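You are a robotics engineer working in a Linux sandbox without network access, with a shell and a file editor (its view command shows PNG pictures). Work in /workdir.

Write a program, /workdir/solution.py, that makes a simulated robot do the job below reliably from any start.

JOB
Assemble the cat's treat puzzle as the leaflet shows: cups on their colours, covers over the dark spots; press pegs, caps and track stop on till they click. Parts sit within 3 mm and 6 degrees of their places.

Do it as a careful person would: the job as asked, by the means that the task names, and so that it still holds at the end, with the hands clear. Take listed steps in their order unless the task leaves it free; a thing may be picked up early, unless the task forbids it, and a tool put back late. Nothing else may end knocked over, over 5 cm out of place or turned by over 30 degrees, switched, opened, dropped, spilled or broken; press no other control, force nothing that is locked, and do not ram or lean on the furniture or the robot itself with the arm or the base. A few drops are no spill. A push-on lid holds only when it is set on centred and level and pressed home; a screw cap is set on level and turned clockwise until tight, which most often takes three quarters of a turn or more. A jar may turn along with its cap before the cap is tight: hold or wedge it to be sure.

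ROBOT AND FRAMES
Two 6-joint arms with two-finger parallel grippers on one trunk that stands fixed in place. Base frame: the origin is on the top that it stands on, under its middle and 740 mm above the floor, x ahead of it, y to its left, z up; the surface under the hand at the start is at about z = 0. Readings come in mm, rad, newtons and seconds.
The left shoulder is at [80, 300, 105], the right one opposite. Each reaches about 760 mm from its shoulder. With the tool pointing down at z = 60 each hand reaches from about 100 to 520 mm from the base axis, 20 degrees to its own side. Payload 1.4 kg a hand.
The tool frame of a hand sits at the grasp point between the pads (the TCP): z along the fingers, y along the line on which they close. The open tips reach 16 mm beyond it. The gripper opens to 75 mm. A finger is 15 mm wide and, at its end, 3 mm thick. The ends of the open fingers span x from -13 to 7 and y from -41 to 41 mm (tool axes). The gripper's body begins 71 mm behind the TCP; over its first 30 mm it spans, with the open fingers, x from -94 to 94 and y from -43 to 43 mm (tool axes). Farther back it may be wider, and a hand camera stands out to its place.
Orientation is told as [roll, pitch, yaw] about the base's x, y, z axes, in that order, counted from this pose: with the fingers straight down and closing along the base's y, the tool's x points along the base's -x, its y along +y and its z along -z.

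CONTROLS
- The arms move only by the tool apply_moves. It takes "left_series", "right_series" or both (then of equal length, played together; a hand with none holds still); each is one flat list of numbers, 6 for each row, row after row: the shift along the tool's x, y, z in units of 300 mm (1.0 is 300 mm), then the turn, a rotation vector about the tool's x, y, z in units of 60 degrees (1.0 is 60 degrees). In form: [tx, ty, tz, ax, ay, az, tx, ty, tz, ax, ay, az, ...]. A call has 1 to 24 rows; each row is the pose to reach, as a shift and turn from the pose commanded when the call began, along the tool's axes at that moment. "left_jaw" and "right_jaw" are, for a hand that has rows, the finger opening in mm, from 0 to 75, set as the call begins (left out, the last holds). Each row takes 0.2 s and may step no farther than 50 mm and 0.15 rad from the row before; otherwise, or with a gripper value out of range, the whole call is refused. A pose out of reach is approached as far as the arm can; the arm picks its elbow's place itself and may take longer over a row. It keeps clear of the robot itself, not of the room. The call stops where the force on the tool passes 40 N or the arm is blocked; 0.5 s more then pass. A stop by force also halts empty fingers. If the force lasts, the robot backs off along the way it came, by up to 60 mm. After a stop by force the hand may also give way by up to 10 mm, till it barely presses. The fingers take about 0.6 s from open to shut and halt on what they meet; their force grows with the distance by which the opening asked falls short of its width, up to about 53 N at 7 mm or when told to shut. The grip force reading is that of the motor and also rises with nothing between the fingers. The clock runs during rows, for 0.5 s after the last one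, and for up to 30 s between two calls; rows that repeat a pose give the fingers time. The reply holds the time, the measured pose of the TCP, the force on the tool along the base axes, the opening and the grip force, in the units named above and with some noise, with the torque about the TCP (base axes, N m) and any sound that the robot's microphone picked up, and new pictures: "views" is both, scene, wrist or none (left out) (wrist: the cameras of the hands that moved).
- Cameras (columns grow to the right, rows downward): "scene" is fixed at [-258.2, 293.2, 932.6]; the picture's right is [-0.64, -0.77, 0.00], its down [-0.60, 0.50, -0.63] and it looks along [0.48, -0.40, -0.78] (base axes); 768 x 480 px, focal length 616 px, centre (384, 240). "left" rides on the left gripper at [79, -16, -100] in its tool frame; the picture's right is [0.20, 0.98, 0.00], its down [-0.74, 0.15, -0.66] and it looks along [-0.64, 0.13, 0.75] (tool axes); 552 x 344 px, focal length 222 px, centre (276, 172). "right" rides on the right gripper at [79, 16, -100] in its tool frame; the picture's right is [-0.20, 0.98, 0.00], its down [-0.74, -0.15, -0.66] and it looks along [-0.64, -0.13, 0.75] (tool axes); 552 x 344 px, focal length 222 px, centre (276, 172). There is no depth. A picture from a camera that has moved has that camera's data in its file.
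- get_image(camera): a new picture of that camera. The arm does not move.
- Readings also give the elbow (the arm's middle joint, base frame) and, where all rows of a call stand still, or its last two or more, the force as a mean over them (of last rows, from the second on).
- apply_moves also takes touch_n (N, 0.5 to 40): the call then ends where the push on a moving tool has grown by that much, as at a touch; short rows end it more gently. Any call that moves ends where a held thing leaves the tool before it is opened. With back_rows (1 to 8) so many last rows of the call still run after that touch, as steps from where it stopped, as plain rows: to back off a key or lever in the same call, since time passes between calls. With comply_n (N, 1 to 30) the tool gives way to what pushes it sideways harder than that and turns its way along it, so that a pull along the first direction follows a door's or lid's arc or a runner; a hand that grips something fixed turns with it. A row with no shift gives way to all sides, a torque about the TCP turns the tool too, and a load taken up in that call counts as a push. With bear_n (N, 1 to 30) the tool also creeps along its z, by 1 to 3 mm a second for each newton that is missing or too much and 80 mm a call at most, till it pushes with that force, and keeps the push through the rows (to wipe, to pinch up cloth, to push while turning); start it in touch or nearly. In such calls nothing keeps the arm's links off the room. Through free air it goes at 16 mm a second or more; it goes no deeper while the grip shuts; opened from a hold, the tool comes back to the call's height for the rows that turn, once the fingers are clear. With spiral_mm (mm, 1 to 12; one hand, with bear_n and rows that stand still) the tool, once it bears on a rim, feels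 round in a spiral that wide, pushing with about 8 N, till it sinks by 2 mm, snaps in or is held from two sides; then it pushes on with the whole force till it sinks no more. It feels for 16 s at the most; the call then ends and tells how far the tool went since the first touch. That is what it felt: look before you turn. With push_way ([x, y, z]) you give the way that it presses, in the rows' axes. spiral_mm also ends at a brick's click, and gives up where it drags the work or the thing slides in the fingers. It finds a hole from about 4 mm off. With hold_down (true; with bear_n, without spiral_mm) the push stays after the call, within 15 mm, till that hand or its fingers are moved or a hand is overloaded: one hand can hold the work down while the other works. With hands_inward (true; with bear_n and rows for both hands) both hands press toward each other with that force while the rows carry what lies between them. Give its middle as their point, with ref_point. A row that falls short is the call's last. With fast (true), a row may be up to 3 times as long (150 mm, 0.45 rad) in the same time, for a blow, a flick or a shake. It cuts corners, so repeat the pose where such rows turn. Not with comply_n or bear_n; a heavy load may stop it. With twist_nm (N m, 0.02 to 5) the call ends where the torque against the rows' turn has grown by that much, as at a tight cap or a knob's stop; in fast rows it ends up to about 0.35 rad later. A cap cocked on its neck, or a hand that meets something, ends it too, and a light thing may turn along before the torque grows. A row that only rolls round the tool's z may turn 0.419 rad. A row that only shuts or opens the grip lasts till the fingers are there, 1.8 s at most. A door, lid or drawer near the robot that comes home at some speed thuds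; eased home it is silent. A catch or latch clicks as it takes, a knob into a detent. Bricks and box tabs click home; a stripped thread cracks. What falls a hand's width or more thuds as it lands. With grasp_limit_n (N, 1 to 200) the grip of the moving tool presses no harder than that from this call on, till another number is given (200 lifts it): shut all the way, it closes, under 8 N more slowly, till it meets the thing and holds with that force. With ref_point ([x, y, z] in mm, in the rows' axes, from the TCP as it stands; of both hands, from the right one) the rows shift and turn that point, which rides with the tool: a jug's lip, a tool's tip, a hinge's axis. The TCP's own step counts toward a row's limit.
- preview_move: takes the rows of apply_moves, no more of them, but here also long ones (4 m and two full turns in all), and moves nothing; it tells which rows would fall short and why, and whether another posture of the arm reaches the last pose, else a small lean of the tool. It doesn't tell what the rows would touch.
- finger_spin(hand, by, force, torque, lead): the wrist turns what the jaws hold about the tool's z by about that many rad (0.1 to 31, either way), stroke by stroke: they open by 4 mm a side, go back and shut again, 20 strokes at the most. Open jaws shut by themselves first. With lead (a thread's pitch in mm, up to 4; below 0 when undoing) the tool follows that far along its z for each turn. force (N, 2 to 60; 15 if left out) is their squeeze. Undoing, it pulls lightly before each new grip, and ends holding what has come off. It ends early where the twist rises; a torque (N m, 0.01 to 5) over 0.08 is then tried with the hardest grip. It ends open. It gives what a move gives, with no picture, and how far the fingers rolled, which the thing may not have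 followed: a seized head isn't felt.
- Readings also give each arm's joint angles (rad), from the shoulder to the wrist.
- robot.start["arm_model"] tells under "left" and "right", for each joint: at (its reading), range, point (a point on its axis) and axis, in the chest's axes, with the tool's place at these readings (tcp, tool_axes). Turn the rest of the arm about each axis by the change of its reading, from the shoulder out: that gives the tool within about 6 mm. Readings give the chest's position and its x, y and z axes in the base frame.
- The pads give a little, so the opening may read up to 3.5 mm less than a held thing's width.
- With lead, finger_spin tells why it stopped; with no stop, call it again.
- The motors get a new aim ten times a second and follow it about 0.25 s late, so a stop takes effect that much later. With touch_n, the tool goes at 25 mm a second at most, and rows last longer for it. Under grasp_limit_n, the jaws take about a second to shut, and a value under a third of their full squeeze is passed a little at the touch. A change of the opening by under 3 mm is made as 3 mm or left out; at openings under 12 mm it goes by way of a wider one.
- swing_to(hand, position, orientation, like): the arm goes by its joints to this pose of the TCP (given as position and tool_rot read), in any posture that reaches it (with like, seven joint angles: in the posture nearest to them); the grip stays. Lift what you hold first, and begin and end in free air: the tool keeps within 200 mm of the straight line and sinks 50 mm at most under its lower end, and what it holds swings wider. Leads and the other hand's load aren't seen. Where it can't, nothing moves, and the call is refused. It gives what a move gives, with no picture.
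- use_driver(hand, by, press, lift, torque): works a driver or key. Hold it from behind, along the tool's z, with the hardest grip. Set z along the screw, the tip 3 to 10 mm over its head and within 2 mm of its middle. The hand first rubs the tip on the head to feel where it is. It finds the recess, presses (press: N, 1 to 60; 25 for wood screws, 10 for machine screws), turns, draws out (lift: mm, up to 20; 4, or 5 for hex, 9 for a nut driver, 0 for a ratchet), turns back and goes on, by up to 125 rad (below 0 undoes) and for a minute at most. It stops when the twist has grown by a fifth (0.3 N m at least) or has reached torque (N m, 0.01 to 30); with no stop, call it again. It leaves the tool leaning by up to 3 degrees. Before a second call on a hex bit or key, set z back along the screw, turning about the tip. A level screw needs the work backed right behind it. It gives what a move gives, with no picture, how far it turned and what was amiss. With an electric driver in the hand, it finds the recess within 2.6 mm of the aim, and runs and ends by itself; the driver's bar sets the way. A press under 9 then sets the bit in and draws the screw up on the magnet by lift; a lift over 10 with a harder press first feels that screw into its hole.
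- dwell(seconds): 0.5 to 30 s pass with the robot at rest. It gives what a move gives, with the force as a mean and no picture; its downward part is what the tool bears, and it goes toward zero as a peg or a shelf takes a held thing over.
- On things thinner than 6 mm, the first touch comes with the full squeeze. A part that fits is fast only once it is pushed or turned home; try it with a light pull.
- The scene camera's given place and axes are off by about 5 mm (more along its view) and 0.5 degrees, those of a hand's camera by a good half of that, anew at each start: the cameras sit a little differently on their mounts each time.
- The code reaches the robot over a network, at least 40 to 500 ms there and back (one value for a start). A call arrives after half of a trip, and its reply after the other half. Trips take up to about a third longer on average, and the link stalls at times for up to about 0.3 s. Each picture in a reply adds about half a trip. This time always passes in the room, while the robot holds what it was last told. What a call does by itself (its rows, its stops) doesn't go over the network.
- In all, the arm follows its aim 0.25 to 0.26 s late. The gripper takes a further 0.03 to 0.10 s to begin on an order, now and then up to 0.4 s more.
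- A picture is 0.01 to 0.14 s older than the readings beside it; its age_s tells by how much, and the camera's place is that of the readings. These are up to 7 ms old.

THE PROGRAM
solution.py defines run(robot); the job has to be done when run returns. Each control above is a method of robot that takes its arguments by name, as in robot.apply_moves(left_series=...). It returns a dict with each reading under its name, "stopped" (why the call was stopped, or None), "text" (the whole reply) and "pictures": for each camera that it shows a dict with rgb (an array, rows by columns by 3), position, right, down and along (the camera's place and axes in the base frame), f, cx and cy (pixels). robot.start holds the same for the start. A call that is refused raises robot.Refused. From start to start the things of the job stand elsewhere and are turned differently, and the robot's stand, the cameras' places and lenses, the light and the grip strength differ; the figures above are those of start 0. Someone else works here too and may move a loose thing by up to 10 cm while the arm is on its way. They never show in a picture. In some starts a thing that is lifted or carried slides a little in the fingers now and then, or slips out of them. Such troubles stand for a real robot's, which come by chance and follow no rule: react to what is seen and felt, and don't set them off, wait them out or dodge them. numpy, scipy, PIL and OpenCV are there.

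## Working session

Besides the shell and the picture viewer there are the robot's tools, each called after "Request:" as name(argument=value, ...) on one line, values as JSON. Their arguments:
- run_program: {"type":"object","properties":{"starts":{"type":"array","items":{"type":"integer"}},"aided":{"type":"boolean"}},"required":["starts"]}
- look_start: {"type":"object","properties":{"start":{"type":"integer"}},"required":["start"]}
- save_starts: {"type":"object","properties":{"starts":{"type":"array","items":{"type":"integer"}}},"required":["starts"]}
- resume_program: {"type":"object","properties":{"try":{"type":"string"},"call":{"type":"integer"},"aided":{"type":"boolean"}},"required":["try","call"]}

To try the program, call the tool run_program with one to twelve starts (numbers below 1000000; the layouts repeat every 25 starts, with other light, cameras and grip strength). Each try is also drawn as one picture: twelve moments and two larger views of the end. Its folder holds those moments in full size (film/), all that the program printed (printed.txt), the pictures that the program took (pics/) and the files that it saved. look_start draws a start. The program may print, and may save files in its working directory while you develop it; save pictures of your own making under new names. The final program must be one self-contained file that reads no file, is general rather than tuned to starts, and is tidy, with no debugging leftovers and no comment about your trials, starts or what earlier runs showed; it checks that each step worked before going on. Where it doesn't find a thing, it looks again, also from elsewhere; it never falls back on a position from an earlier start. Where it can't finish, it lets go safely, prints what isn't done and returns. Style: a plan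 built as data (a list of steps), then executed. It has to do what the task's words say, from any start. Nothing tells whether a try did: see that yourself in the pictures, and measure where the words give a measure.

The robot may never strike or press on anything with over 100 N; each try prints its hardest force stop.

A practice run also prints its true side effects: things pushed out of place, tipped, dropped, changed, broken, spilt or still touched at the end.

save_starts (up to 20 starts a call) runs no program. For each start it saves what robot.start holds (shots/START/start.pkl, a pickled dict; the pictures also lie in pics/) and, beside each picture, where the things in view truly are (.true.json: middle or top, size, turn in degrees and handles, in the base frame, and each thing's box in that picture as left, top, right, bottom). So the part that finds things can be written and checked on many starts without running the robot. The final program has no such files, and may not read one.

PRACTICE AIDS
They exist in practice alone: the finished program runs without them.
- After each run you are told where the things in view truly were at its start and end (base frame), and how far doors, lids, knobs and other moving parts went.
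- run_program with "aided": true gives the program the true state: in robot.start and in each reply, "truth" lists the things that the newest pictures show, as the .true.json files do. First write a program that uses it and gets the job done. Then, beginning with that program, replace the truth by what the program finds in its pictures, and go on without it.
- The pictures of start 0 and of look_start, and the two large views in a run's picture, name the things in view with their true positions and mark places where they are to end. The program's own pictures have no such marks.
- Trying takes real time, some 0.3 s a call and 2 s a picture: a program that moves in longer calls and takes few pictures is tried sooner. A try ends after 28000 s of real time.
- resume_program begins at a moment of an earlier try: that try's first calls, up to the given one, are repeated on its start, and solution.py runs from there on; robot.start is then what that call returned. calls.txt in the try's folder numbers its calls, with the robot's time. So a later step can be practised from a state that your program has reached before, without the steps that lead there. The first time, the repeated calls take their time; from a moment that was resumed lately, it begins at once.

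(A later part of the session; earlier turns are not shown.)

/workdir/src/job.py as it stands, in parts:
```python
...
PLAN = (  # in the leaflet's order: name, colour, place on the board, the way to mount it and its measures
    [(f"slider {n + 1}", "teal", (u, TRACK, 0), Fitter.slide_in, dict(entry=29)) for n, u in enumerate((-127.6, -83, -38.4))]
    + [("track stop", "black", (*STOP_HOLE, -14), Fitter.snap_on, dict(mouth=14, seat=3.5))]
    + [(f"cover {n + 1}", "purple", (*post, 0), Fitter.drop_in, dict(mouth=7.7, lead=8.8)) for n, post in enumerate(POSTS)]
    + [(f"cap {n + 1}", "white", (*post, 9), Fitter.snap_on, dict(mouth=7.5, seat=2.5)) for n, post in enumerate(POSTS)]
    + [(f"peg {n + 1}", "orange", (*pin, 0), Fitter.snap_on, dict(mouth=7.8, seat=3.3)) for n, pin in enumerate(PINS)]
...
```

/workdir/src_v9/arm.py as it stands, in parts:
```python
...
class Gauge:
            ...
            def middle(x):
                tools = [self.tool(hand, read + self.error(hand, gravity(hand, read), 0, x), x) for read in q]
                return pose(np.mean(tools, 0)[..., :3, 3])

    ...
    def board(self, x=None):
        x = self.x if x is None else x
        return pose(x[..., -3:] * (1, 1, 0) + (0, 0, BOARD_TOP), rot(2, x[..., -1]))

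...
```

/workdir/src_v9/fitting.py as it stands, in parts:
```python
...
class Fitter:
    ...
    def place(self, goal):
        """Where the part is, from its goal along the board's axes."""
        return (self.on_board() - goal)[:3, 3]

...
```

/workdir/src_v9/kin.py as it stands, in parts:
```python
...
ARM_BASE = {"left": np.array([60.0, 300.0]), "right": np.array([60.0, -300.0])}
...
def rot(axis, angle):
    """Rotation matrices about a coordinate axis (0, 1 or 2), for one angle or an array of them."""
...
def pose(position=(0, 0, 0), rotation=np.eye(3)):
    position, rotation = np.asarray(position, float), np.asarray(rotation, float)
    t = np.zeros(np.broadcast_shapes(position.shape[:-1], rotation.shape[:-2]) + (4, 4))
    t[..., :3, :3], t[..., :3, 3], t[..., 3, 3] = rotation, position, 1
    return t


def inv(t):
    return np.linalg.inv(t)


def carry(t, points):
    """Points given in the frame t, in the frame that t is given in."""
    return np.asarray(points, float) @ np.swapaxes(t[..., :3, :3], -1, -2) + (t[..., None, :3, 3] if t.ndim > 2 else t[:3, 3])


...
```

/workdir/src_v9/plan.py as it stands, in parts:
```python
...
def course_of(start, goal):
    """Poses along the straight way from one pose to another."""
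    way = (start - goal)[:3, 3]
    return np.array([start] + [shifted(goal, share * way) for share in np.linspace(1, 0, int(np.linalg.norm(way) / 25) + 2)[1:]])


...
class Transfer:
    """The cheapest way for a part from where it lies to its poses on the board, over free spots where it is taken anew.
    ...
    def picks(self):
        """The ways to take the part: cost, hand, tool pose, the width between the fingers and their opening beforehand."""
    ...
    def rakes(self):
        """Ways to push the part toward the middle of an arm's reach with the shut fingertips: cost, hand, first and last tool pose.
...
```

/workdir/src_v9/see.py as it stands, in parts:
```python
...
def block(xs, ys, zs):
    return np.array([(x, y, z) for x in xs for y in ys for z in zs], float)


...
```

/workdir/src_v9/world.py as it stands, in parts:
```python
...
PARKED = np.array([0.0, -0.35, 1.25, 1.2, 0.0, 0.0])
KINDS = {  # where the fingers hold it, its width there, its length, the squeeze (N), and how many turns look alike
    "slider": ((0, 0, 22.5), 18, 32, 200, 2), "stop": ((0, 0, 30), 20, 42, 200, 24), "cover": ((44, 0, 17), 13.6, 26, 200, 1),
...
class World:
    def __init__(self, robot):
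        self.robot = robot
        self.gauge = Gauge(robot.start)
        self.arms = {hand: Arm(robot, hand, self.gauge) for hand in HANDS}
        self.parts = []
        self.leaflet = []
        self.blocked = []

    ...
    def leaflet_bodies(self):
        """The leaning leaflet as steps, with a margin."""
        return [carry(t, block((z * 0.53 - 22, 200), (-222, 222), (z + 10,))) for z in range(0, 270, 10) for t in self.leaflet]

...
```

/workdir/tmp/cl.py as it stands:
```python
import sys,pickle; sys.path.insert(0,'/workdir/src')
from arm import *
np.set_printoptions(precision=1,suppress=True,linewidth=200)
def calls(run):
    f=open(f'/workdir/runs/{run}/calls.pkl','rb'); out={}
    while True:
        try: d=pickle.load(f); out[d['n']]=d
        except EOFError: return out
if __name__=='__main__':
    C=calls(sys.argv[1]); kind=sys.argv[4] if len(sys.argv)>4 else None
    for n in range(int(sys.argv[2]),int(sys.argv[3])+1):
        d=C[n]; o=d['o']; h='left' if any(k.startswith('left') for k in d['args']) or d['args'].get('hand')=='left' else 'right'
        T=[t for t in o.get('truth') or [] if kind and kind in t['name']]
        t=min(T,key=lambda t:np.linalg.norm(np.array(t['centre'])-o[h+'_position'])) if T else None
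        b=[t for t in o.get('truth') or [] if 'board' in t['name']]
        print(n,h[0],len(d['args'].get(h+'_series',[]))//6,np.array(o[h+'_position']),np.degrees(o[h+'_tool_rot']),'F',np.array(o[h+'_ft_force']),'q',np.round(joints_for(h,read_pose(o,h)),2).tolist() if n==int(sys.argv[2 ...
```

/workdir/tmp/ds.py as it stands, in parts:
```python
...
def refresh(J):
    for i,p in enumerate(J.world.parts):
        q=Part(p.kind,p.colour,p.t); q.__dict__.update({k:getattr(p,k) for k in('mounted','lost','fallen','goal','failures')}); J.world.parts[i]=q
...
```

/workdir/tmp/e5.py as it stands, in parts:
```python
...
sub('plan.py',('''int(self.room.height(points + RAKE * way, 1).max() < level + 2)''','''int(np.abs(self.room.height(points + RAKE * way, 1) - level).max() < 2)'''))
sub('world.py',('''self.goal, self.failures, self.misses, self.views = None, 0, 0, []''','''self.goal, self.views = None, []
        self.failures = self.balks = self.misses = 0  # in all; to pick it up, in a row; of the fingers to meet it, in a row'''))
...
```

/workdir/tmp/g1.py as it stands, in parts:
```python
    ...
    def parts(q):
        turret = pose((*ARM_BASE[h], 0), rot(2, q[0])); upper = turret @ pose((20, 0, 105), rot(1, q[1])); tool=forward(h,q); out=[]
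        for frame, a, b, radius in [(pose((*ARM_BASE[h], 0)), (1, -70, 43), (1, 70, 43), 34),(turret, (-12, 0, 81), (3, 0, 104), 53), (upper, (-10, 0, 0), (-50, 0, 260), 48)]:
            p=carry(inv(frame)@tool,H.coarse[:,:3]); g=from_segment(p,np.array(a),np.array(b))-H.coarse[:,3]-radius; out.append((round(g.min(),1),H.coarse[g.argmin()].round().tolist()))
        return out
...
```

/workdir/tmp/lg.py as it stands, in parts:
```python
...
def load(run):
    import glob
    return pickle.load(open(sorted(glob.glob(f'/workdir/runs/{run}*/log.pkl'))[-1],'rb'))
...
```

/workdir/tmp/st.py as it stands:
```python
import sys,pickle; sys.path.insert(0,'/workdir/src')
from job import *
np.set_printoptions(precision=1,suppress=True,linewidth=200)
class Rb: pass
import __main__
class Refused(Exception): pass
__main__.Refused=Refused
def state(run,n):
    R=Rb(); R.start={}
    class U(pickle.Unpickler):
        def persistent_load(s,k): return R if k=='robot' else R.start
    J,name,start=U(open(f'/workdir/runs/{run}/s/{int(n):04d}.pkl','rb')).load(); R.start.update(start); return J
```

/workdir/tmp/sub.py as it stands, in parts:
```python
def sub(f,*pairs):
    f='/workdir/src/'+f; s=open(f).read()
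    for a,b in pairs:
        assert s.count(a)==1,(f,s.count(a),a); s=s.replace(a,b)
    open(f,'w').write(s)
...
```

```bash
cd /workdir/tmp; cat > moves.py <<'EOF'
import pickle,glob,numpy as np,json,re
np.set_printoptions(precision=0,suppress=True)
def calls(f):
    with open(f,'rb') as h:
        while True:
            try: yield pickle.load(h)
            except Exception: return
rows=[]
for f in sorted(glob.glob('/workdir/runs/0[1-4]*/calls.pkl')):
    run=f.split('/')[-2]
    start=int(run.split('start')[1])
    ref={}
    last={}
    for c in calls(f):
        T=c['o'].get('truth')
        if not T: continue
        tools=[np.array(c['o'][h+'_position']) for h in('left','right') if h+'_position' in c['o']]
        for t in T:
            if 'centre' not in t: continue
            key=t.get('id',None)
            rows.append((run,c['n'],t['name'],tuple(t['centre']),t.get('yaw'),t.get('tilt'),key))
pickle.dump(rows,open('moves.pkl','wb')); print(len(rows)); print(rows[:3])
for c in calls(sorted(glob.glob('/workdir/runs/039*/calls.pkl'))[0]):
    if c['o'].get('truth'): print(c['o']['truth'][0]); break
EOF
python moves.py; ls /workdir/shots/0 /workdir/shots/0/pics
```

```text
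1002966
[('019_start1', 1, 'puzzle board', (325.0, 0.0, 23.0), -90.0, 0, None), ('019_start1', 1, 'red treat cup', (306.0, 478.0, 22.0), -130.0, 0, None), ('019_start1', 1, 'yellow treat cup', (496.0, 470.0, 22.0), -162.0, 0, None)]
{'name': 'puzzle board', 'centre': [311.0, 198.0, 23.0], 'size': [360.0, 200.0, 47.0], 'yaw': -91.0, 'tilt': 0, 'foot_top_z': [0.0, 47.0]}
/workdir/shots/0:
pics
start.pkl

/workdir/shots/0/pics:
000_left.json
000_left.png
000_left.true.json
000_right.json
000_right.png
000_right.true.json
000_scene.json
000_scene.png
000_scene.true.json
```

```bash
cd /workdir/tmp; cat > moves2.py <<'EOF'
import pickle,glob,numpy as np,json,re,collections
np.set_printoptions(precision=0,suppress=True)
def calls(f):
    with open(f,'rb') as h:
        while True:
            try: yield pickle.load(h)
            except Exception: return
# layouts: positions seen in the first 30 calls of any run of that layout
L=collections.defaultdict(lambda:collections.defaultdict(list))
rows=pickle.load(open('moves.pkl','rb'))
for run,n,name,c,yaw,tilt,_ in rows:
    if n<=20 and not run.startswith(('019','020','021','022')):
        lay=int(run.split('start')[1])%25
        if all(np.linalg.norm(np.subtract(c,o[0]))>8 for o in L[lay][name]): L[lay][name].append((c,yaw,tilt))
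pickle.dump({k:dict(v) for k,v in L.items()},open('layouts.pkl','wb'))
print({k:sum(map(len,v.values())) for k,v in sorted(L.items())})
for f in sorted(glob.glob('/workdir/runs/0[2-4]*/calls.pkl')):
    run=f.split('/')[-2]; lay=int(run.split('start')[1])%25
    if run[:3] in('020','021','022','030','033','035','040','034','036','031'): continue
    known={k:[np.array(o[0]) for o in v] for k,v in L[lay].items()}
    low=[]; out=[]
    for c in calls(f):
        o=c['o']
        for h in('left','right'):
            if h+'_position' in o and o[h+'_position'][2]<45: low.append(np.array(o[h+'_position']))
        for t in o.get('truth') or []:
            if 'centre' not in t: continue
            p=np.array(t['centre']); K=known.setdefault(t['name'],[])
            if p[2]<25 and all(np.linalg.norm(p-k)>12 for k in K) and c['n']>20:
                K.append(p)
                if (not low or min(np.linalg.norm((l-p)[:2]) for l in low[-40:])>45):
                    init=min(L[lay].get(t['name'],[((0,0,0),0,0)]),key=lambda o:np.linalg.norm(p-o[0]))
                    d=np.linalg.norm(p-init[0])
                    if d<115: out.append('%d %s %s->%s d%.0f r%.0f yaw %s->%s'%(c['n'],t['name'].split()[-1],np.array(init[0][:2]),p[:2],d,min(np.hypot(p[0]-60,p[1]-s) for s in(-300,300)),init[1],t['yaw']))
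    if out: print(run,'; '.join(out[:2]))
EOF
python moves2.py
```

```text
{0: 16, 1: 19, 2: 17, 3: 19, 4: 17, 5: 20, 6: 17, 7: 16, 8: 16, 9: 17, 10: 19, 11: 17, 12: 18, 13: 18, 14: 16, 15: 18, 16: 17, 17: 18, 18: 16, 19: 18, 20: 17, 21: 18, 22: 17, 23: 17, 24: 16}
023_start14 86 peg [ 236. -348.]->[ 174. -328.] d65 r117 yaw 52.0->127.0; 112 peg [ 394. -137.]->[ 481. -203.] d109 r432 yaw 22.0->-73.0
023_start17 104 stop [ 337. -460.]->[ 307. -394.] d72 r264 yaw 157.0->102.0
023_start20 26 peg [ 249. -582.]->[ 178. -593.] d72 r316 yaw 37.0->15.0
025_start14 38 slider [490. 124.]->[524. 179.] d65 r480 yaw 48.0->47.0; 85 peg [ 236. -348.]->[ 174. -328.] d65 r117 yaw 52.0->127.0
025_start17 613 board [ 325. -200.]->[ 363. -250.] d63 r307 yaw -90.0->-97.0
025_start20 26 peg [ 249. -582.]->[ 178. -593.] d72 r316 yaw 37.0->15.0; 31 peg [ 249. -582.]->[ 349. -541.] d108 r376 yaw 37.0->-62.0
025_start21 39 slider [220.  -5.]->[237.  67.] d74 r293 yaw -88.0->117.0
026_start14 115 peg [ 236. -348.]->[ 174. -328.] d65 r117 yaw 52.0->127.0
026_start20 27 peg [ 249. -582.]->[ 178. -593.] d72 r316 yaw 37.0->15.0; 32 peg [ 249. -582.]->[ 349. -541.] d108 r376 yaw 37.0->-62.0
026_start24 164 cover [230. 251.]->[286. 259.] d57 r230 yaw 16.0->13.0
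027_start29 43 peg [ 435. -459.]->[ 485. -453.] d50 r452 yaw -5.0->-101.0; 49 peg [ 474. -191.]->[ 481. -254.] d63 r424 yaw -5.0->174.0
027_start32 617 peg [ 362. -446.]->[ 392. -405.] d51 r348 yaw 98.0->-17.0
027_start33 127 stop [262.  48.]->[352.  65.] d92 r375 yaw 82.0->-17.0
028_start34 524 cup [111.  43.]->[124. -31.] d75 r277 yaw -115.0->-114.0
028_start36 41 peg [136. 122.]->[184. 116.] d48 r222 yaw 90.0->-91.0; 42 peg [228. -26.]->[294. -97.] d97 r310 yaw -119.0->2.0
029_start40 682 cup [141. 631.]->[160. 634.] d19 r349 yaw 146.0->176.0
029_start41 46 peg [ 381. -526.]->[ 322. -470.] d81 r312 yaw -126.0->97.0; 177 cover [543. 144.]->[626. 109.] d90 r597 yaw 172.0->-177.0
029_start43 75 slider [ 125. -564.]->[ 223. -572.] d98 r317 yaw -30.0->-163.0
029_start44 149 cover [313. 369.]->[265. 414.] d66 r235 yaw 173.0->162.0; 406 peg [ 297. -362.]->[ 277. -403.] d46 r240 yaw -11.0->54.0
032_start108 40 peg [474. 178.]->[469. 104.] d74 r454 yaw 178.0->-5.0
032_start110 40 peg [ 288. -616.]->[ 379. -598.] d93 r437 yaw -133.0->-120.0
032_start57 38 peg [ 362. -446.]->[ 296. -452.] d66 r281 yaw 98.0->44.0
037_start125 46 peg [ 485. -554.]->[ 427. -605.] d77 r477 yaw 124.0->-50.0
039_start129 42 slider [ 354. -453.]->[ 304. -394.] d77 r261 yaw 111.0->110.0
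039_start130 244 peg [ 201. -164.]->[160. -85.] d90 r237 yaw 34.0->96.0
039_start132 43 peg [ 362. -446.]->[ 296. -452.] d66 r281 yaw 98.0->44.0
```

```bash
cd /workdir/tmp; cat ds.py | head -40; python - <<'EOF'
import glob,collections
B={}
for d in sorted(glob.glob('/workdir/runs/0[2-4]*_start*')):
    s=sorted(glob.glob(d+'/s/*.pkl'))
    if len(s)>3 and int(s[0][-8:-4])<70: B[int(d.split('start')[1])%25]=(d.split('/')[-1],s[0][-8:-4])
print(sorted(B.items()))
EOF
```

```text
"dataset of search pictures after drops: cases(prefix) -> (run,n,name,J,pictures,truth)"
from st import *
from cl import calls
import glob,json,re,os
COL={s[0]:s[1] for s in PLAN}
def index(run):
    return [(f,json.load(open(f))) for f in sorted(glob.glob(f'/workdir/runs/{run}/pics/*t.json'))]
def picture_at(J,run,C,n,I):
    d=C[n]; o=d['o']; h='left' if 'left_series' in d['args'] else 'right'
    arm=J.world.arms[h]; arm.read=joints_for(h,read_pose(o,h)); arm.slack=np.zeros(6); arm.opening=o[h+'_opening']
    T=read_pose(o,h); want=carry(T,(79,-16 if h=='left' else 16,-100))
    c=[(np.linalg.norm(np.array(j['position'])-want)+abs(int(os.path.basename(f).split('_')[0])-n)*.002,f,j) for f,j in I if h in f]
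    e,f,j=min(c,key=lambda x:x[0]); assert e<4,e
    arm.reply=dict(o,pictures={h:dict(j,rgb=cv2.imread(f[:-4]+'png')[...,::-1].copy())})
    p=J.world.picture(arm); J.world.sight_board(p); return p
def refresh(J):
    for i,p in enumerate(J.world.parts):
        q=Part(p.kind,p.colour,p.t); q.__dict__.update({k:getattr(p,k) for k in('mounted','lost','fallen','goal','failures')}); J.world.parts[i]=q
def cases(prefix,key='INJECT',most=5):
    for d in sorted(glob.glob('/workdir/runs/'+prefix+'*')):
        run=d.split('/')[-1]; C=calls(run); I=index(run); L=open(d+'/dbg.txt').read().split('\n'); S=sorted(int(f[-8:-4]) for f in glob.glob(d+'/s/*.pkl'))
        name=None
        for i,l in enumerate(L):
            if '=====' in l: name=re.search('===== (.*) clock',l).group(1); n0=int(l.split()[0])
            if key in l:
                n=int(l.split()[0]); J=state(run,n0); refresh(J); col=COL[name]; kind=KIND_OF[col]
                ns=[]
                for m in L[i+1:]:
                    if '=====' in m: break
                    if ' search ' in m and int(m.split()[0]) not in ns and C[int(m.split()[0])]['args'].get('views'): ns.append(int(m.split()[0]))
                    if ' take ' in m and ns and len(ns)>=most: break
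                    if ' grasp ' in m: break
                ns=ns[:most]
                if not ns: continue
                known=[carry(J.world.gauge.board(),p.middle()) if p.mounted else p.middle() for p in J.world.parts if p.kind==kind]
                T=[t for k in range(n+1,min(n+120,max(C))) for t in (C[k]['o'].get('truth') or []) if kind in t['name'] and (kind!='cup' or col in t['name']) and C[k]['args'].get('views')
                   and all(np.linalg.norm((np.array(t['centre'])-q)[:2])>14 for q in known)]
                yield run,n,name,J,[picture_at(J,run,C,k,I) for k in ns],T[0] if T else None
if __name__=='__main__':
    for run,n,name,J,P,t in cases('030'):
[(0, ('037_start125', '0039')), (1, ('037_start126', '0037')), (2, ('037_start127', '0038')), (3, ('039_start128', '0042')), (4, ('039_start129', '0041')), (5, ('039_start130', '0036')), (6, ('039_start131', '0036')), (7, ('039_start132', '0038')), (8, ('039_start133', '0041')), (9, ('040_start134', '0050')), (10, ('040_start135', '0039')), (11, ('040_start136', '0039')), (12, ('040_start137', '0041')), (13, ('040_start138', '0037')), (14, ('040_start139', '0040')), (15, ('033_start115', '0040')), (16, ('033_start116', '0039')), (17, ('033_start117', '0038')), (18, ('035_start118', '0037')), (19, ('035_start119', '0038')), (20, ('037_start145', '0040')), (21, ('035_start121', '0037')), (22, ('035_start122', '0041')), (23, ('035_start123', '0037')), (24, ('037_start124', '0037'))]
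```

```bash
cd /workdir/tmp; cat > mc.py <<'EOF'
"Monte Carlo of parts moved by someone: is there a pick or a rake?"
import os; os.environ['OMP_NUM_THREADS']='1'; os.environ['OPENBLAS_NUM_THREADS']='1'
from ds import *
import time
cv2.setNumThreads(1)
STATES=dict([(0, ('037_start125', '0039')), (1, ('037_start126', '0037')), (2, ('037_start127', '0038')), (3, ('039_start128', '0042')), (4, ('039_start129', '0041')), (5, ('039_start130', '0036')), (6, ('039_start131', '0036')), (7, ('039_start132', '0038')), (8, ('039_start133', '0041')), (9, ('040_start134', '0050')), (10, ('040_start135', '0039')), (11, ('040_start136', '0039')), (12, ('040_start137', '0041')), (13, ('040_start138', '0037')), (14, ('040_start139', '0040')), (15, ('033_start115', '0040')), (16, ('033_start116', '0039')), (17, ('033_start117', '0038')), (18, ('035_start118', '0037')), (19, ('035_start119', '0038')), (20, ('037_start145', '0040')), (21, ('035_start121', '0037')), (22, ('035_start122', '0041')), (23, ('035_start123', '0037')), (24, ('037_start124', '0037'))])
def load(lay):
    J=state(*STATES[lay]); refresh(J); return J
def goals(part):
    s=[s for s in PLAN if s[1]==part.colour][0]; m=s[4]; place=s[2]
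    return course_of(pose((m["entry"], *place[1:])), pose(place)) if "entry" in m else [pose(place)]
def samples(J,lay,N=30):
    W=J.world; rng=np.random.default_rng(lay); B=W.gauge.board(); Lf=W.leaflet[0]
    for k,part in enumerate(W.parts):
        out=[]
        for _ in range(N*6):
            if len(out)==N: break
            d=rng.uniform(50,100); a=rng.uniform(0,2*np.pi); m=part.middle()*(1,1,0)
            turn=rng.uniform(-np.pi,np.pi) if part.kind in('peg','stop') else rng.uniform(-.35,.35)
            t=pose(m+(d*np.cos(a),d*np.sin(a),0),rot(2,turn))@pose(-m)@part.t
            P=carry(t,part.points); c=carry(t,part.centre)
            u=carry(inv(B),P); l=carry(inv(Lf),P)
            if (np.maximum(abs(u[:,0])-180,abs(u[:,1])-100)<6).any(): continue
            if ((l[:,0]>-6)&(l[:,0]<200)&(abs(l[:,1])<216)).any(): continue
            if ((abs(P[:,0]-60)<45)&(abs(abs(P[:,1])-300)<108)).any() or (np.linalg.norm(P[:,:2],axis=1)<62).any(): continue
            if any(np.linalg.norm(carry(p.t,p.points)[::3,None,:2]-P[None,::3,:2],axis=-1).min()<8 or np.linalg.norm((p.middle()-c)[:2])<25 for p in W.parts if p is not part and np.linalg.norm(p.middle()-c)<100): continue
            r=min(np.linalg.norm(c[:2]-b) for b in ARM_BASE.values()); lc=carry(inv(Lf),c)
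            hard=r>540 or r<210 or (lc[0]>-130 and abs(lc[1])<340) or np.linalg.norm(c[:2])<200
            out.append((t,hard,r,lc))
        yield k,part,out
if __name__=='__main__':
    res=[]
    for lay in range(int(sys.argv[1]),25,2):
        J=load(lay); W=J.world; t0=time.time()
        if len(W.leaflet)>1: print('layout',lay,'leaflet not matched')
        for k,part,S in list(samples(J,lay)):
            T=None; t_was=part.t
            for t,hard,r,lc in S:
                st='easy'
                if hard:
                    T=T or Transfer(W,part,goals(part),without=W.parts)
                    part.t=t; p=T.picks(); st='pick' if p else 'rake' if next(T.rakes(),None) else 'NONE'
                    part.t=t_was
                res.append((lay,k,part.kind,t,st,r,lc,1/len(S)))
        print(lay,{s:round(sum(o[-1] for o in res if o[0]==lay and o[4]==s)/len(W.parts),3) for s in('easy','pick','rake','NONE')},'%.0fs'%(time.time()-t0),flush=True)
        pickle.dump(res,open(f'mc{sys.argv[1]}{sys.argv[2]}.pkl','wb'))
EOF
(timeout 570 python mc.py 0 a > mc0.txt 2>&1 &) ; timeout 570 python mc.py 1 a > mc1.txt 2>&1; sleep 5; cat mc0.txt mc1.txt
```

```text
0 {'easy': 0.493, 'pick': 0.496, 'rake': 0.005, 'NONE': 0.005} 178s
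2 {'easy': 0.658, 'pick': 0.342, 'rake': 0.0, 'NONE': 0.0} 77s
4 {'easy': 0.552, 'pick': 0.433, 'rake': 0.009, 'NONE': 0.006} 162s
1 {'easy': 0.449, 'pick': 0.542, 'rake': 0.005, 'NONE': 0.004} 169s
3 {'easy': 0.537, 'pick': 0.46, 'rake': 0.0, 'NONE': 0.004} 90s
5 {'easy': 0.432, 'pick': 0.565, 'rake': 0.002, 'NONE': 0.002} 105s
7 {'easy': 0.535, 'pick': 0.461, 'rake': 0.004, 'NONE': 0.0} 103s
```

```bash
cd /workdir/tmp; cat > mcr.py <<'EOF'
import pickle,sys,numpy as np,glob
np.set_printoptions(precision=0,suppress=True)
R=[o for f in glob.glob(f'mc?{sys.argv[1]}.pkl') for o in pickle.load(open(f,'rb'))]
print(len({o[0] for o in R}),'layouts',{s:sum(o[4]==s for o in R) for s in('easy','pick','rake','NONE')})
for o in R:
    if o[4] in sys.argv[2:]: print(o[0],o[1],o[2],o[4],o[3][:2,3],'r%.0f'%o[5],'leaflet frame',o[6][:2])
EOF
python mcr.py a NONE rake
sed -i 's/for lay in range(int(sys.argv\[1\]),25,2):/for lay in eval(sys.argv[3]):/' mc.py
nohup python mc.py 2 a "range(6,25,2)" > mc2.txt 2>&1 &
nohup python mc.py 3 a "range(9,25,2)" > mc3.txt 2>&1 &
```

```text
7 layouts {'easy': 2067, 'pick': 1868, 'rake': 14, 'NONE': 11}
0 9 peg NONE [ 539. -256.] r474 leaflet frame [-22.  -9.]
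0 9 peg NONE [ 541. -247.] r481 leaflet frame [-17.  -1.]
0 9 peg rake [ 535. -212.] r488 leaflet frame [-25.  71.]
0 9 peg rake [ 532. -284.] r475 leaflet frame [-22.  -1.]
0 9 peg NONE [ 542. -246.] r481 leaflet frame [-17.   0.]
0 16 stop rake [ 122. -343.] r87 leaflet frame [-429. -128.]
4 8 peg rake [ 522. -238.] r459 leaflet frame [ -29. -174.]
4 8 peg NONE [ 537. -155.] r504 leaflet frame [-21. -54.]
4 8 peg rake [ 529. -183.] r477 leaflet frame [ -24. -120.]
4 8 peg NONE [ 512. -276.] r464 leaflet frame [ -23. -179.]
4 9 peg NONE [ 538. -159.] r488 leaflet frame [-22. -95.]
4 9 peg rake [ 526. -212.] r480 leaflet frame [ -24. -112.]
4 15 stop rake [ 124. -287.] r64 leaflet frame [-415. -266.]
4 15 stop rake [ 124. -275.] r64 leaflet frame [-416. -254.]
1 7 cover rake [153. 258.] r81 leaflet frame [-386.  421.]
1 11 peg rake [507.  26.] r519 leaflet frame [-26. 168.]
1 11 peg NONE [519.  48.] r517 leaflet frame [-16. 190.]
1 11 peg rake [505.  55.] r508 leaflet frame [-23. 195.]
1 16 stop NONE [ 533. -197.] r477 leaflet frame [-24. -95.]
3 0 cup NONE [629. 363.] r573 leaflet frame [ 87. 241.]
3 0 cup NONE [696. 367.] r640 leaflet frame [154. 241.]
5 17 cap NONE [118. 290.] r59 leaflet frame [-377.  413.]
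5 17 cap rake [122. 314.] r64 leaflet frame [-371.  437.]
7 11 peg rake [538. -73.] r534 leaflet frame [-25.  -6.]
7 11 peg rake [ 539. -165.] r488 leaflet frame [ -29. -134.]
```

```bash
cd /workdir; cat src/find.py src/fitting.py
```

```text
from arm import *

# ---------------------------------------------------------------- finding the board and the leaflet
BOARD = board_shapes()


def plan_view(picture, camera, xs, ys, height):
    """What the picture shows of a level plane, on a grid: colours, and whether each point is in sight."""
    seen_at = carry(inv(camera), np.stack(np.meshgrid(xs, ys, [height], indexing="ij"), -1)[:, :, 0].reshape(-1, 3))
    pixels = picture.project(seen_at).reshape(len(xs), len(ys), 2)
    return picture.sample(pixels), picture.inside(pixels) & (seen_at[:, 2] > 8).reshape(pixels.shape[:2]) & (picture.at(picture.hidden, pixels) == 0)


def match_board(picture, camera, yaws):
    """Score, x, y and yaw of the best match of the board's colours, seen from above."""
    cell = 4.0
    xs, ys = np.arange(-150, 710, cell), np.arange(-750, 750, cell)
    rgb, seen = plan_view(picture, camera, xs, ys, BOARD_TOP)
    hsv = hsv_of(rgb)
    maps = {colour: (likeness(hsv, colour) * seen).astype(np.float32) for colour in (*WELLS, "wood", "white")}
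    grid = np.stack(np.meshgrid(*[np.arange(-56, 57) * cell] * 2, indexing="ij"), -1)
    best = (-1.0, 0.0, 0.0, 0.0)
    for yaw in yaws:
        u, v = np.moveaxis(grid @ rot(2, yaw)[:2, :2], -1, 0)
        outside = np.maximum(np.abs(u) - 180, np.abs(v) - 100)
        rails = (np.abs(np.abs(v - TRACK) - 21) < 8) & (np.abs(u + 88) < 88)
        stamps = {colour: np.abs(np.hypot(u - at[0], v - at[1]) - 22) < 7 for colour, at in WELLS.items()}
        wood = (outside < 0) & ~rails & ~sum(np.hypot(u - at[0], v - at[1]) < 28 for at in WELLS.values()).astype(bool)
        rim = (outside > 6) & (outside < 22)
        stamps = {colour: stamp / stamp.sum() for colour, stamp in stamps.items()}
        stamps["white"], stamps["wood"] = rails / rails.sum() - 0.7 * wood / wood.sum(), 3 * wood / wood.sum() - 1.5 * rim / rim.sum()
        score = sum(cv2.matchTemplate(maps[colour], stamp.astype(np.float32), cv2.TM_CCORR) for colour, stamp in stamps.items()) / 8
        i, j = np.unravel_index(score.argmax(), score.shape)
        best = max(best, (float(score[i, j]), xs[i + 56], ys[j + 56], yaw))
    return best


def locate_board(picture, camera):
    """The same for any yaw."""
    return match_board(picture, camera, match_board(picture, camera, deg(np.arange(0, 360, 8)))[3] + deg(np.arange(-6, 7, 2)))


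LEAFLET = np.array([[int(c) for c in row] for row in """
    0111122212122222121111122223 0121012222122222231111121222 1000012200012421111232111242 0000000100111111232122343222
    0154200001354312455434555542 1667763113454434444444445554 0025763124444413445432346554 1000110111234411123431113454
    2110014300112321111332111242 1232101111001111111111011122 2455532125410001110123244111 2445443344443200343224465211
    2344443102343113334444344311 1113444100011002334344333101 2243244100420000024555433000 1022000004876310016888777640
    1046610156667775115778777740 1344431135676777515777777740 1134442000136775114666777750 1111221101011341114444666620
    """.split()], float)  # how dark the print is, in squares of 15 mm


def match_leaflet(views, board_y):
    """The pose of the middle of the leaflet's lower edge, from (picture, camera) pairs, and how well the print matches there."""
    up, across = np.meshgrid(292.5 - 15 * np.arange(20), 202.5 - 15 * np.arange(28), indexing="ij")
    sheet = np.stack([up * np.cos(deg(62)), across, up * np.sin(deg(62))], -1).reshape(-1, 3)
    best = np.array([540.0, board_y, 0.0])
    for steps, counts, blur in (((14, 14, 0.09), (6, 16, 4), 9), ((5, 5, 0.03), (4, 4, 4), 5), ((2, 2, 0.01), (3, 3, 3), 5)):
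        tries = best + block(*[np.arange(-n, n + 1) * step for step, n in zip(steps, counts)])
        points = carry(pose(tries * (1, 1, 0), rot(2, tries[:, 2])), sheet).astype(np.float32)
        score, weight = np.zeros(len(tries)), 0.0
        for picture, camera in views:
            sigma = blur * picture.f / np.linalg.norm(camera[:3, 3] - (best[0] + 70, best[1], 130))
            dark = cv2.GaussianBlur(1 - picture.rgb[..., 2], (0, 0), sigma)
            pixels = picture.project(carry(inv(camera), points))
            seen = picture.inside(pixels) & (picture.at(picture.hidden, pixels) == 0)
            count = seen.sum(1, keepdims=True) + 1e-6
            a, b = [(v - (v * seen).sum(1, keepdims=True) / count) * seen for v in (picture.at(dark, pixels), LEAFLET.ravel())]
            score += (a * b).sum(1) / np.sqrt((a * a).sum(1) * (b * b).sum(1) + 1e-6) * count[:, 0]
            weight += count[:, 0]
        best = tries[(score / np.sqrt(weight + 200)).argmax()]
    return pose(best * (1, 1, 0), rot(2, best[2])), (score / (weight + 100)).max()
from survey import *

# ---------------------------------------------------------------- putting a part into its place on the board
FLEX = 0.135  # mm that the arm bends for each newton, unseen by its readings
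STRAYS = {"slider": [pose((u, 0, 0)) for u in (-18, -12, -6, 6, 12, 18)], "cover": [pose(rotation=rot(2, deg(turn))) for turn in range(-90, 91, 12)]}


class Fitter:
    """Ways to mount the part in hand. Each takes the part's goal, a pose in the board's frame."""

    def __init__(self, hands):
        self.hands, self.world, self.gauge = hands, hands.world, hands.gauge
        self.bias = np.zeros(3)

    def on_board(self):
        """The pose of the part in hand in the board's frame."""
        return shifted(inv(self.gauge.board()) @ self.hands.arm.tool @ self.hands.held, self.bias)

    def place(self, goal):
        """Where the part is, from its goal along the board's axes."""
        return (self.on_board() - goal)[:3, 3]

    def tool_for(self, goal, offset):
        return self.gauge.board() @ shifted(goal, offset - self.bias) @ inv(self.hands.held)

    def learn_height(self, above):
        """Take in a touch that came this much early. A camera errs mostly along its line of sight."""
        sight = (self.on_board() - inv(self.gauge.board()) @ self.hands.arm.stance().camera())[:3, 3]
        self.bias = self.bias - 0.6 * np.clip(above, -4, 4) * unit(sight) / min(unit(sight)[2], -0.6)

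    def look(self, search=True):
        """See anew where the board lies and how the part sits in the fingers."""
        hands = self.hands
        picture = hands.look()
        moved = hands.part and hands.sight_held(picture, self.world.in_place(hands.part, self.on_board(), picture), search=search)
        for doubt, reach in ((0.5, 0), (6, 20), (50, np.inf)):
            self.gauge.loosen_board(doubt)
            fit = self.world.sight_board(picture, reach)
            dbg_board(self, picture, fit, reach)  #D
            if fit.trusted and moved:
                raise Shifted("the part has shifted in the fingers")
            if fit.trusted:
                return picture
        raise BoardLost("the board is not in sight")

    def hover(self, goal, offset, room):
        self.bias, self.hands.arm.clicks = np.zeros(3), 0
        for _ in range(2):
            self.hands.go(self.tool_for(goal, offset), room)
            self.look()
            if np.linalg.norm(self.place(goal) - offset) < 12:
                break

    def sink(self, goal, mouth, seat):
        """Let the part bear lightly on its place and stir it where it sticks; True once it has come down to its seat."""
        arm, point = self.hands.arm, self.hands.held[:3, 3]
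        arm.dip(point, self.place(goal)[2] - mouth + 5.5)
        level, deep, stirred = mouth, seat + 1 + 0.15 * (mouth - seat), False
        for _ in range(10):
            self.hands.check_hold()
            height = self.place(goal)[2]
            dbg("  sink", self.place(goal), "stirred" * stirred, dbg_true(self))  #D
            if arm.clicks or height < deep:
                return True
            if height < level - 2.2:
                level, stirred = height, False
                arm.nudge(shifted(arm.tool, -min(height - seat + 4, 8) * UPWARD), point, rows=3, free=False)
            elif not stirred and not arm.halted:
                stirred, firm = True, seat > 0 and height < seat + 6.5
                deep = max(deep, height - 1.6) if firm else deep
                arm.stir(point, 4.5, 12 * firm)
            else:
                break
        if level == mouth:
            self.learn_height(height - mouth + 0.8)
        return False

    def ways_in(self, goal, mouth, seat):
        """Try the likeliest spots, and yield when the part goes in. It meets the board `mouth` above its goal and sinks to `seat`."""
        hands, arm = self.hands, self.hands.arm
        spots = block(*[np.arange(-5, 5.1, 0.4)] * 2, (0,))
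        caught = ramp(np.linalg.norm(spots[:, None] - spots, axis=-1), 2.2, 0.4)
        odds = np.exp(-np.linalg.norm(spots, axis=1) / 0.7)
        for _ in range(8):
            spot = spots[(caught @ odds).argmax()]
            for _ in range(3):
                hands.slide(self.tool_for(goal, spot + (0, 0, mouth + 3.5)), 10, look=True)
                self.look()
                off, tilt = self.place(goal) - spot, np.arccos(min(self.on_board()[2, 2], 1))
                if 1.2 < off[2] - mouth < 7 and np.linalg.norm(off[:2]) < 4 and tilt < deg(2.5):
                    break
            arm.trim(hands.held[:3, 3], carry(self.gauge.board(), goal[:3, 3] - self.bias + spot + (0, 0, mouth - 0.5)))
            dbg("aimed", spot[:2], self.place(goal), "tilt", np.degrees(tilt), "bias", self.bias)  #D
            if self.sink(goal, mouth, seat):
                if not arm.clicks:
                    self.look(search=False)
                off = self.place(goal)
                dbg("in", off, dbg_true(self))  #D
                if arm.clicks or (np.linalg.norm(off[:2]) < 4 and off[2] < mouth - 1.5 * (seat == 0)):
                    yield
            odds *= 1 - 0.8 * caught[(caught @ odds).argmax()]
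            arm.dip(hands.held[:3, 3], min(self.place(goal)[2] - mouth, 0) - 3)
        raise Trouble("the part found no way in")

    def press(self, goal):
        """Push the part down harder and harder, till it clicks or has gone too far; then ease off."""
        arm = self.hands.arm
        give, force = arm.give(self.hands.held[:3, 3]), 0
        for stronger in (12, 19, 25, 30, 35, 39, 43):
            if arm.clicks or arm.halted or self.place(goal)[2] < -4 - 1.3 * FLEX * force or arm.reply[arm.hand + "_ft_force"][2] > 35:
                break
            arm.send(arm.centred() + give * np.linspace(force, stronger, 3)[1:, None], free=False)
            force = stronger
            dbg("press", force, self.place(goal), arm.reply[arm.hand + "_ft_force"], arm.clicks, dbg_true(self))  #D
        if force:
            arm.send([arm.centred() - give * force / 8] * 2, free=False)
        return arm.clicks > 0

    def leave(self, part, t):
        """Let go of a part that should now have the pose t on the board; True if it is seen there or near by."""
        if self.hands.part:
            self.hands.release(9)
        part.t, part.mounted, part.lost = t, True, False
        return self.inspect(part, self.look())

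    def inspect(self, part, picture):
        """Fit a mounted part in a picture, also where its track or its post lets it stray to; False if it is not seen."""
        board, edges = self.gauge.board(), self.world.in_place(part, part.t, picture)
        rise, tilt = (3, 0.15) if part.marks else (0.4, 0.01)
        fit, *others = [self.world.sight_part(picture, edges, t, in_own_axes(t, (3, 3, rise), (tilt, tilt, 0.08)), 10)
                        for t in board @ part.t @ np.array([np.eye(4), *STRAYS.get(part.kind, ())])]
        fit = max([fit] + [other for other in others if other.share > max(fit.share + 0.05, 0.55)], key=lambda f: f.share)
        coloured = picture.coloured(edges, fit.t, part.colour)
        dbg_done(self, picture, part, fit, edges, coloured)  #D
        if fit.share < 0.4 or fit.agree < 15 or coloured < 0.4:
            return False
        part.t = inv(board) @ fit.pose
        return True

    def snap_on(self, goal, room, mouth, seat):
        """Set the part on its pin and press it home."""
        part = self.hands.part
        self.hover(goal, (0, 0, mouth + 18), room)
        for _ in self.ways_in(goal, mouth, seat):
            if self.press(goal):
                break
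        self.leave(part, goal)
        part.t = goal

    def drop_in(self, goal, room, mouth, lead=0):
        """Lower the part into a loose fit; a thinner pin may lead the way, from `lead` above the mouth. If it cocks, take it again."""
        hands, part = self.hands, self.hands.part
        self.hover(goal, (0, 0, mouth + lead + 15), room)
        if lead:
            hands.slide(self.tool_for(goal, (0, 0, mouth + lead + 3)), 10)
        next(self.ways_in(goal, mouth, 0))
        hands.touch_down(self.tool_for(goal, self.place(goal) * (1, 1, 0)), hands.held[:3, 3])
        tool, grip = hands.arm.tool, carry(hands.arm.tool @ hands.held, part.grip)
        if not self.leave(part, goal) or np.linalg.norm((part.t - goal) @ (0, 0, part.length, 1)) > 3.7:
            part.t, part.mounted = self.gauge.board() @ part.t, False
            hands.grasp(part, part.t, inv(part.t) @ shifted(tool, carry(part.t, part.grip) - grip), part.width)
            raise Trouble("the part is not seated")

    def slide_in(self, goal, room, entry):
        """Set the part on the board at `entry` along the track, and push it from there to its goal."""
        hands, start = self.hands, entry - goal[0, 3]
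        self.hover(goal, (start, 0, 22), room)
        hands.slide(self.tool_for(goal, (start, 0, 3)), 10)
        height = hands.touch_down(self.tool_for(goal, (start, 0, 0)), hands.held[:3, 3])
        dbg("slider down", height)  #D
        if height is None:
            raise Trouble("the board was not felt")
        self.learn_height(height + 0.3)
        self.slide_along(goal)

    def shove(self, goal, along, side=0.0, low=0.3):
        """Slide the part in hand over the board to a place, aiming `low` under its top, and see where it has got to."""
        self.hands.slide(self.tool_for(goal, (along, side, -low)), 6, look=True, free=False)
        self.look(search=False)
        dbg("shoved", along, side, self.place(goal), dbg_true(self))  #D
        return self.place(goal)

    def enter(self, goal):
        """Push a slider between the rails, making up for how the hand strays aside and upward; True once it is in."""
        mouth, lead = TRACK_MOUTH - goal[0, 3], 0.0
        for side, low in ((0, 0.8), (0, 1.8), (0, 3), (1.2, 3), (-1.2, 3)):
            if self.place(goal)[0] > mouth - 3.5 and not self.hands.arm.halted:
                if abs(self.shove(goal, mouth + 4, side + lead)[1] - side - lead) > 0.9:
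                    self.hands.arm.nudge(self.tool_for(goal, (mouth + 4, side + lead, -0.3)), self.hands.held[:3, 3], free=False)
                lead -= 0.6 * np.clip(self.shove(goal, mouth - 9, side + lead, low)[1] - side, -2, 2)
        return self.place(goal)[0] <= mouth - 3.5

    def slide_along(self, goal):
        """Push a slider along the track toward its goal in short strokes, as far as it goes freely, and leave it."""
        arm, part, stuck, short, entered = self.hands.arm, self.hands.part, 0, 0, True
        with suppress(Trouble):
            entered = self.enter(goal)
            along = self.place(goal)[0] * entered
            while abs(along) > 0.9 and stuck < 2 and not arm.halted:
                aim = along - np.clip(along, -20, 12 if along + goal[0, 3] > -5 or stuck >= 1 else 25)
                stuck += 0.05 + 0.6 * (abs(along) < 3)
                aim -= np.sign(along) * min(0.6 * short, 3) * (aim == 0)
                heading, along = np.sign(along), self.shove(goal, aim)[0]
                short = max(heading * (along - aim), 0)
                if short > 7:
                    stuck, short = stuck + 1, 0
                    along = self.shove(goal, along + 2 * heading)[0]
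            wedged = stuck >= 2 and along + goal[0, 3] > TRACK_MOUTH - 19 and self.gauge.margin(arm.hand, arm.q) > 0.03
            entered = entered and not wedged
        if not entered:
            part.mounted = False
            self.hands.slide(self.tool_for(goal, (TRACK_MOUTH + 9 - goal[0, 3], 0, 0)), 6, free=False)
            raise Trouble("the slider does not go between the rails")
        self.leave(part, shifted(goal, self.place(goal) * (1, 1, 0)))

    def swing(self, goal):
        """Turn a cover about its post to its goal, and leave it."""
        hands = self.hands
        hands.slide(self.tool_for(goal, (0, 0, 0)), 5, free=False)
        hands.arm.settle(self.tool_for(goal, (0, 0, 0)), PAD, within=1.0, tries=2, free=False)
        self.leave(hands.part, goal)
```

```bash
cd /workdir/tmp; sleep 560; cat mc2.txt mc3.txt
```

```text
6 {'easy': 0.435, 'pick': 0.558, 'rake': 0.002, 'NONE': 0.005} 259s
8 {'easy': 0.454, 'pick': 0.507, 'rake': 0.007, 'NONE': 0.032} 170s
10 {'easy': 0.532, 'pick': 0.465, 'rake': 0.0, 'NONE': 0.004} 101s
9 {'easy': 0.514, 'pick': 0.481, 'rake': 0.002, 'NONE': 0.004} 105s
11 {'easy': 0.472, 'pick': 0.519, 'rake': 0.005, 'NONE': 0.004} 116s
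13 {'easy': 0.439, 'pick': 0.537, 'rake': 0.014, 'NONE': 0.011} 203s
15 {'easy': 0.563, 'pick': 0.433, 'rake': 0.002, 'NONE': 0.002} 120s
```

```bash
cd /workdir/tmp; sleep 500; cat mc2.txt mc3.txt; python mcr.py a NONE
```

```text
6 {'easy': 0.435, 'pick': 0.558, 'rake': 0.002, 'NONE': 0.005} 259s
8 {'easy': 0.454, 'pick': 0.507, 'rake': 0.007, 'NONE': 0.032} 170s
10 {'easy': 0.532, 'pick': 0.465, 'rake': 0.0, 'NONE': 0.004} 101s
12 {'easy': 0.472, 'pick': 0.509, 'rake': 0.009, 'NONE': 0.011} 194s
14 {'easy': 0.418, 'pick': 0.582, 'rake': 0.0, 'NONE': 0.0} 96s
16 {'easy': 0.589, 'pick': 0.411, 'rake': 0.0, 'NONE': 0.0} 80s
18 {'easy': 0.586, 'pick': 0.411, 'rake': 0.004, 'NONE': 0.0} 84s
9 {'easy': 0.514, 'pick': 0.481, 'rake': 0.002, 'NONE': 0.004} 105s
11 {'easy': 0.472, 'pick': 0.519, 'rake': 0.005, 'NONE': 0.004} 116s
13 {'easy': 0.439, 'pick': 0.537, 'rake': 0.014, 'NONE': 0.011} 203s
15 {'easy': 0.563, 'pick': 0.433, 'rake': 0.002, 'NONE': 0.002} 120s
17 {'easy': 0.504, 'pick': 0.491, 'rake': 0.004, 'NONE': 0.002} 120s
19 {'easy': 0.64, 'pick': 0.36, 'rake': 0.0, 'NONE': 0.0} 77s
21 {'easy': 0.498, 'pick': 0.472, 'rake': 0.018, 'NONE': 0.012} 184s
21 layouts {'easy': 6123, 'pick': 5705, 'rake': 51, 'NONE': 59}
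0 9 peg NONE [ 539. -256.] r474 leaflet frame [-22.  -9.]
0 9 peg NONE [ 541. -247.] r481 leaflet frame [-17.  -1.]
0 9 peg NONE [ 542. -246.] r481 leaflet frame [-17.   0.]
4 8 peg NONE [ 537. -155.] r504 leaflet frame [-21. -54.]
4 8 peg NONE [ 512. -276.] r464 leaflet frame [ -23. -179.]
4 9 peg NONE [ 538. -159.] r488 leaflet frame [-22. -95.]
9 15 peg NONE [ 536. -354.] r498 leaflet frame [  35. -228.]
9 15 peg NONE [ 652. -383.] r614 leaflet frame [ 152. -239.]
11 17 cap NONE [116. 292.] r57 leaflet frame [-454.   10.]
11 17 cap NONE [117. 347.] r74 leaflet frame [-455.   65.]
13 11 peg NONE [ 120. -331.] r65 leaflet frame [-348. -212.]
13 11 peg NONE [ 175. -315.] r98 leaflet frame [-314. -205.]
13 11 peg NONE [ 150. -292.] r73 leaflet frame [-340. -197.]
13 11 peg NONE [ 123. -306.] r82 leaflet frame [-331. -204.]
13 11 peg NONE [ 148. -282.] r74 leaflet frame [-344. -177.]
13 14 peg NONE [ 124. -287.] r70 leaflet frame [-343. -204.]
15 9 peg NONE [529. 198.] r486 leaflet frame [-21.  61.]
17 9 peg NONE [ 538. -211.] r484 leaflet frame [-19.   7.]
21 7 cover NONE [657. 533.] r659 leaflet frame [ 78. 277.]
21 7 cover NONE [625. 516.] r627 leaflet frame [ 55. 252.]
21 7 cover NONE [652. 536.] r657 leaflet frame [ 76. 278.]
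21 9 peg NONE [539. 254.] r483 leaflet frame [-19. -15.]
21 17 cap NONE [553. 367.] r498 leaflet frame [-18.  81.]
21 17 cap NONE [558. 414.] r511 leaflet frame [-18. 128.]
21 17 cap NONE [560. 435.] r518 leaflet frame [-18. 149.]
1 11 peg NONE [519.  48.] r517 leaflet frame [-16. 190.]
1 16 stop NONE [ 533. -197.] r477 leaflet frame [-24. -95.]
3 0 cup NONE [629. 363.] r573 leaflet frame [ 87. 241.]
3 0 cup NONE [696. 367.] r640 leaflet frame [154. 241.]
5 17 cap NONE [118. 290.] r59 leaflet frame [-377.  413.]
6 10 peg NONE [ 567. -435.] r507 leaflet frame [   9. -230.]
6 16 stop NONE [ 509. -377.] r458 leaflet frame [ -25. -153.]
6 16 stop NONE [ 520. -355.] r459 leaflet frame [ -22. -130.]
8 3 cup NONE [706. 538.] r688 leaflet frame [180. 263.]
8 3 cup NONE [692. 610.] r704 leaflet frame [170. 335.]
8 3 cup NONE [714. 576.] r710 leaflet frame [191. 299.]
8 3 cup NONE [667. 651.] r701 leaflet frame [148. 377.]
8 3 cup NONE [684. 642.] r712 leaflet frame [165. 368.]
8 3 cup NONE [658. 530.] r641 leaflet frame [132. 257.]
8 3 cup NONE [703. 632.] r723 leaflet frame [182. 356.]
8 3 cup NONE [707. 590.] r709 leaflet frame [184. 314.]
8 3 cup NONE [722. 576.] r718 leaflet frame [199. 299.]
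8 3 cup NONE [684. 626.] r704 leaflet frame [163. 351.]
8 3 cup NONE [648. 531.] r632 leaflet frame [122. 259.]
8 3 cup NONE [722. 565.] r712 leaflet frame [197. 288.]
8 3 cup NONE [685. 583.] r686 leaflet frame [161. 308.]
8 11 peg NONE [517. 202.] r479 leaflet frame [-21. -78.]
8 11 peg NONE [522. 116.] r497 leaflet frame [ -22. -131.]
8 18 cap NONE [509. 453.] r474 leaflet frame [-22. 189.]
8 18 cap NONE [514. 437.] r475 leaflet frame [-17. 173.]
8 18 cap NONE [604. 507.] r583 leaflet frame [ 77. 238.]
10 9 peg NONE [ 535. -169.] r501 leaflet frame [-19. 127.]
10 9 peg NONE [532. -89.] r519 leaflet frame [-21. 173.]
12 9 peg NONE [ 550. -366.] r494 leaflet frame [ -19. -187.]
12 18 cap NONE [ 554. -141.] r519 leaflet frame [-18.  19.]
12 18 cap NONE [555.  -6.] r575 leaflet frame [-19. 154.]
12 18 cap NONE [555.  -7.] r575 leaflet frame [-18. 153.]
12 18 cap NONE [556.  -5.] r577 leaflet frame [-18. 156.]
12 18 cap NONE [550. -13.] r568 leaflet frame [-23. 147.]
```

```bash
cd /workdir/tmp; cat sub.py; cat mc2.txt mc3.txt | tail -5; pgrep -f mc.py; python - <<'EOF'
from sub import *
sub('world.py',
('''KINDS = {''','''BERTHS = (22, 13, 4)  # how far the hands keep from the leaflet: as a rule, and where a part can't be had otherwise
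KINDS = {'''),
('''        self.leaflet = []
''','''        self.leaflet, self.berth = [], BERTHS[0]
'''),
('''        return [carry(t, block((z * 0.53 - 22, 200), (-222, 222), (z + 10,))) for z in range(0, 270, 10) for t in self.leaflet]''',
'''        half = 211 + self.berth / 2
        return [carry(t, block((z * 0.53 - self.berth, 200), (-half, half), (z + 10,))) for z in range(0, 270, 10) for t in self.leaflet]'''))
EOF
cat > mc2.py <<'EOF'
from mc import *
R=[o for f in sorted(glob.glob('mc?a.pkl')) for o in pickle.load(open(f,'rb')) if o[4]=='NONE']
R.sort(key=lambda o:o[:2])
for lay,k,kind,t,st,r,lc,w in R[int(sys.argv[1])::2]:
    J=load(lay); W=J.world; part=W.parts[k]; part.t=t; out=[]
    for b in BERTHS[1:]:
        W.berth=b; T=Transfer(W,part,goals(part),without=W.parts); p=T.picks()
        if p: out.append('b%d pick %.0f'%(b,min(o[0] for o in p))); break
        rk=list(T.rakes())
        if rk: out.append('b%d rake %.0f'%(b,min(o[0] for o in rk))); break
    print(lay,k,kind,'r%.0f'%r,lc[:2].round(),out or 'NONE',flush=True)
EOF
```

```text
def sub(f,*pairs):
    f='/workdir/src/'+f; s=open(f).read()
    for a,b in pairs:
        assert s.count(a)==1,(f,s.count(a),a); s=s.replace(a,b)
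    open(f,'w').write(s)
def cut(f,a,b,new):
    f='/workdir/src/'+f; s=open(f).read(); i=s.index(a); j=s.index(b,i) if b else len(s)
    open(f,'w').write(s[:i]+new+s[j:])
15 {'easy': 0.563, 'pick': 0.433, 'rake': 0.002, 'NONE': 0.002} 120s
17 {'easy': 0.504, 'pick': 0.491, 'rake': 0.004, 'NONE': 0.002} 120s
19 {'easy': 0.64, 'pick': 0.36, 'rake': 0.0, 'NONE': 0.0} 77s
21 {'easy': 0.498, 'pick': 0.472, 'rake': 0.018, 'NONE': 0.012} 184s
23 {'easy': 0.577, 'pick': 0.407, 'rake': 0.0, 'NONE': 0.016} 201s
```

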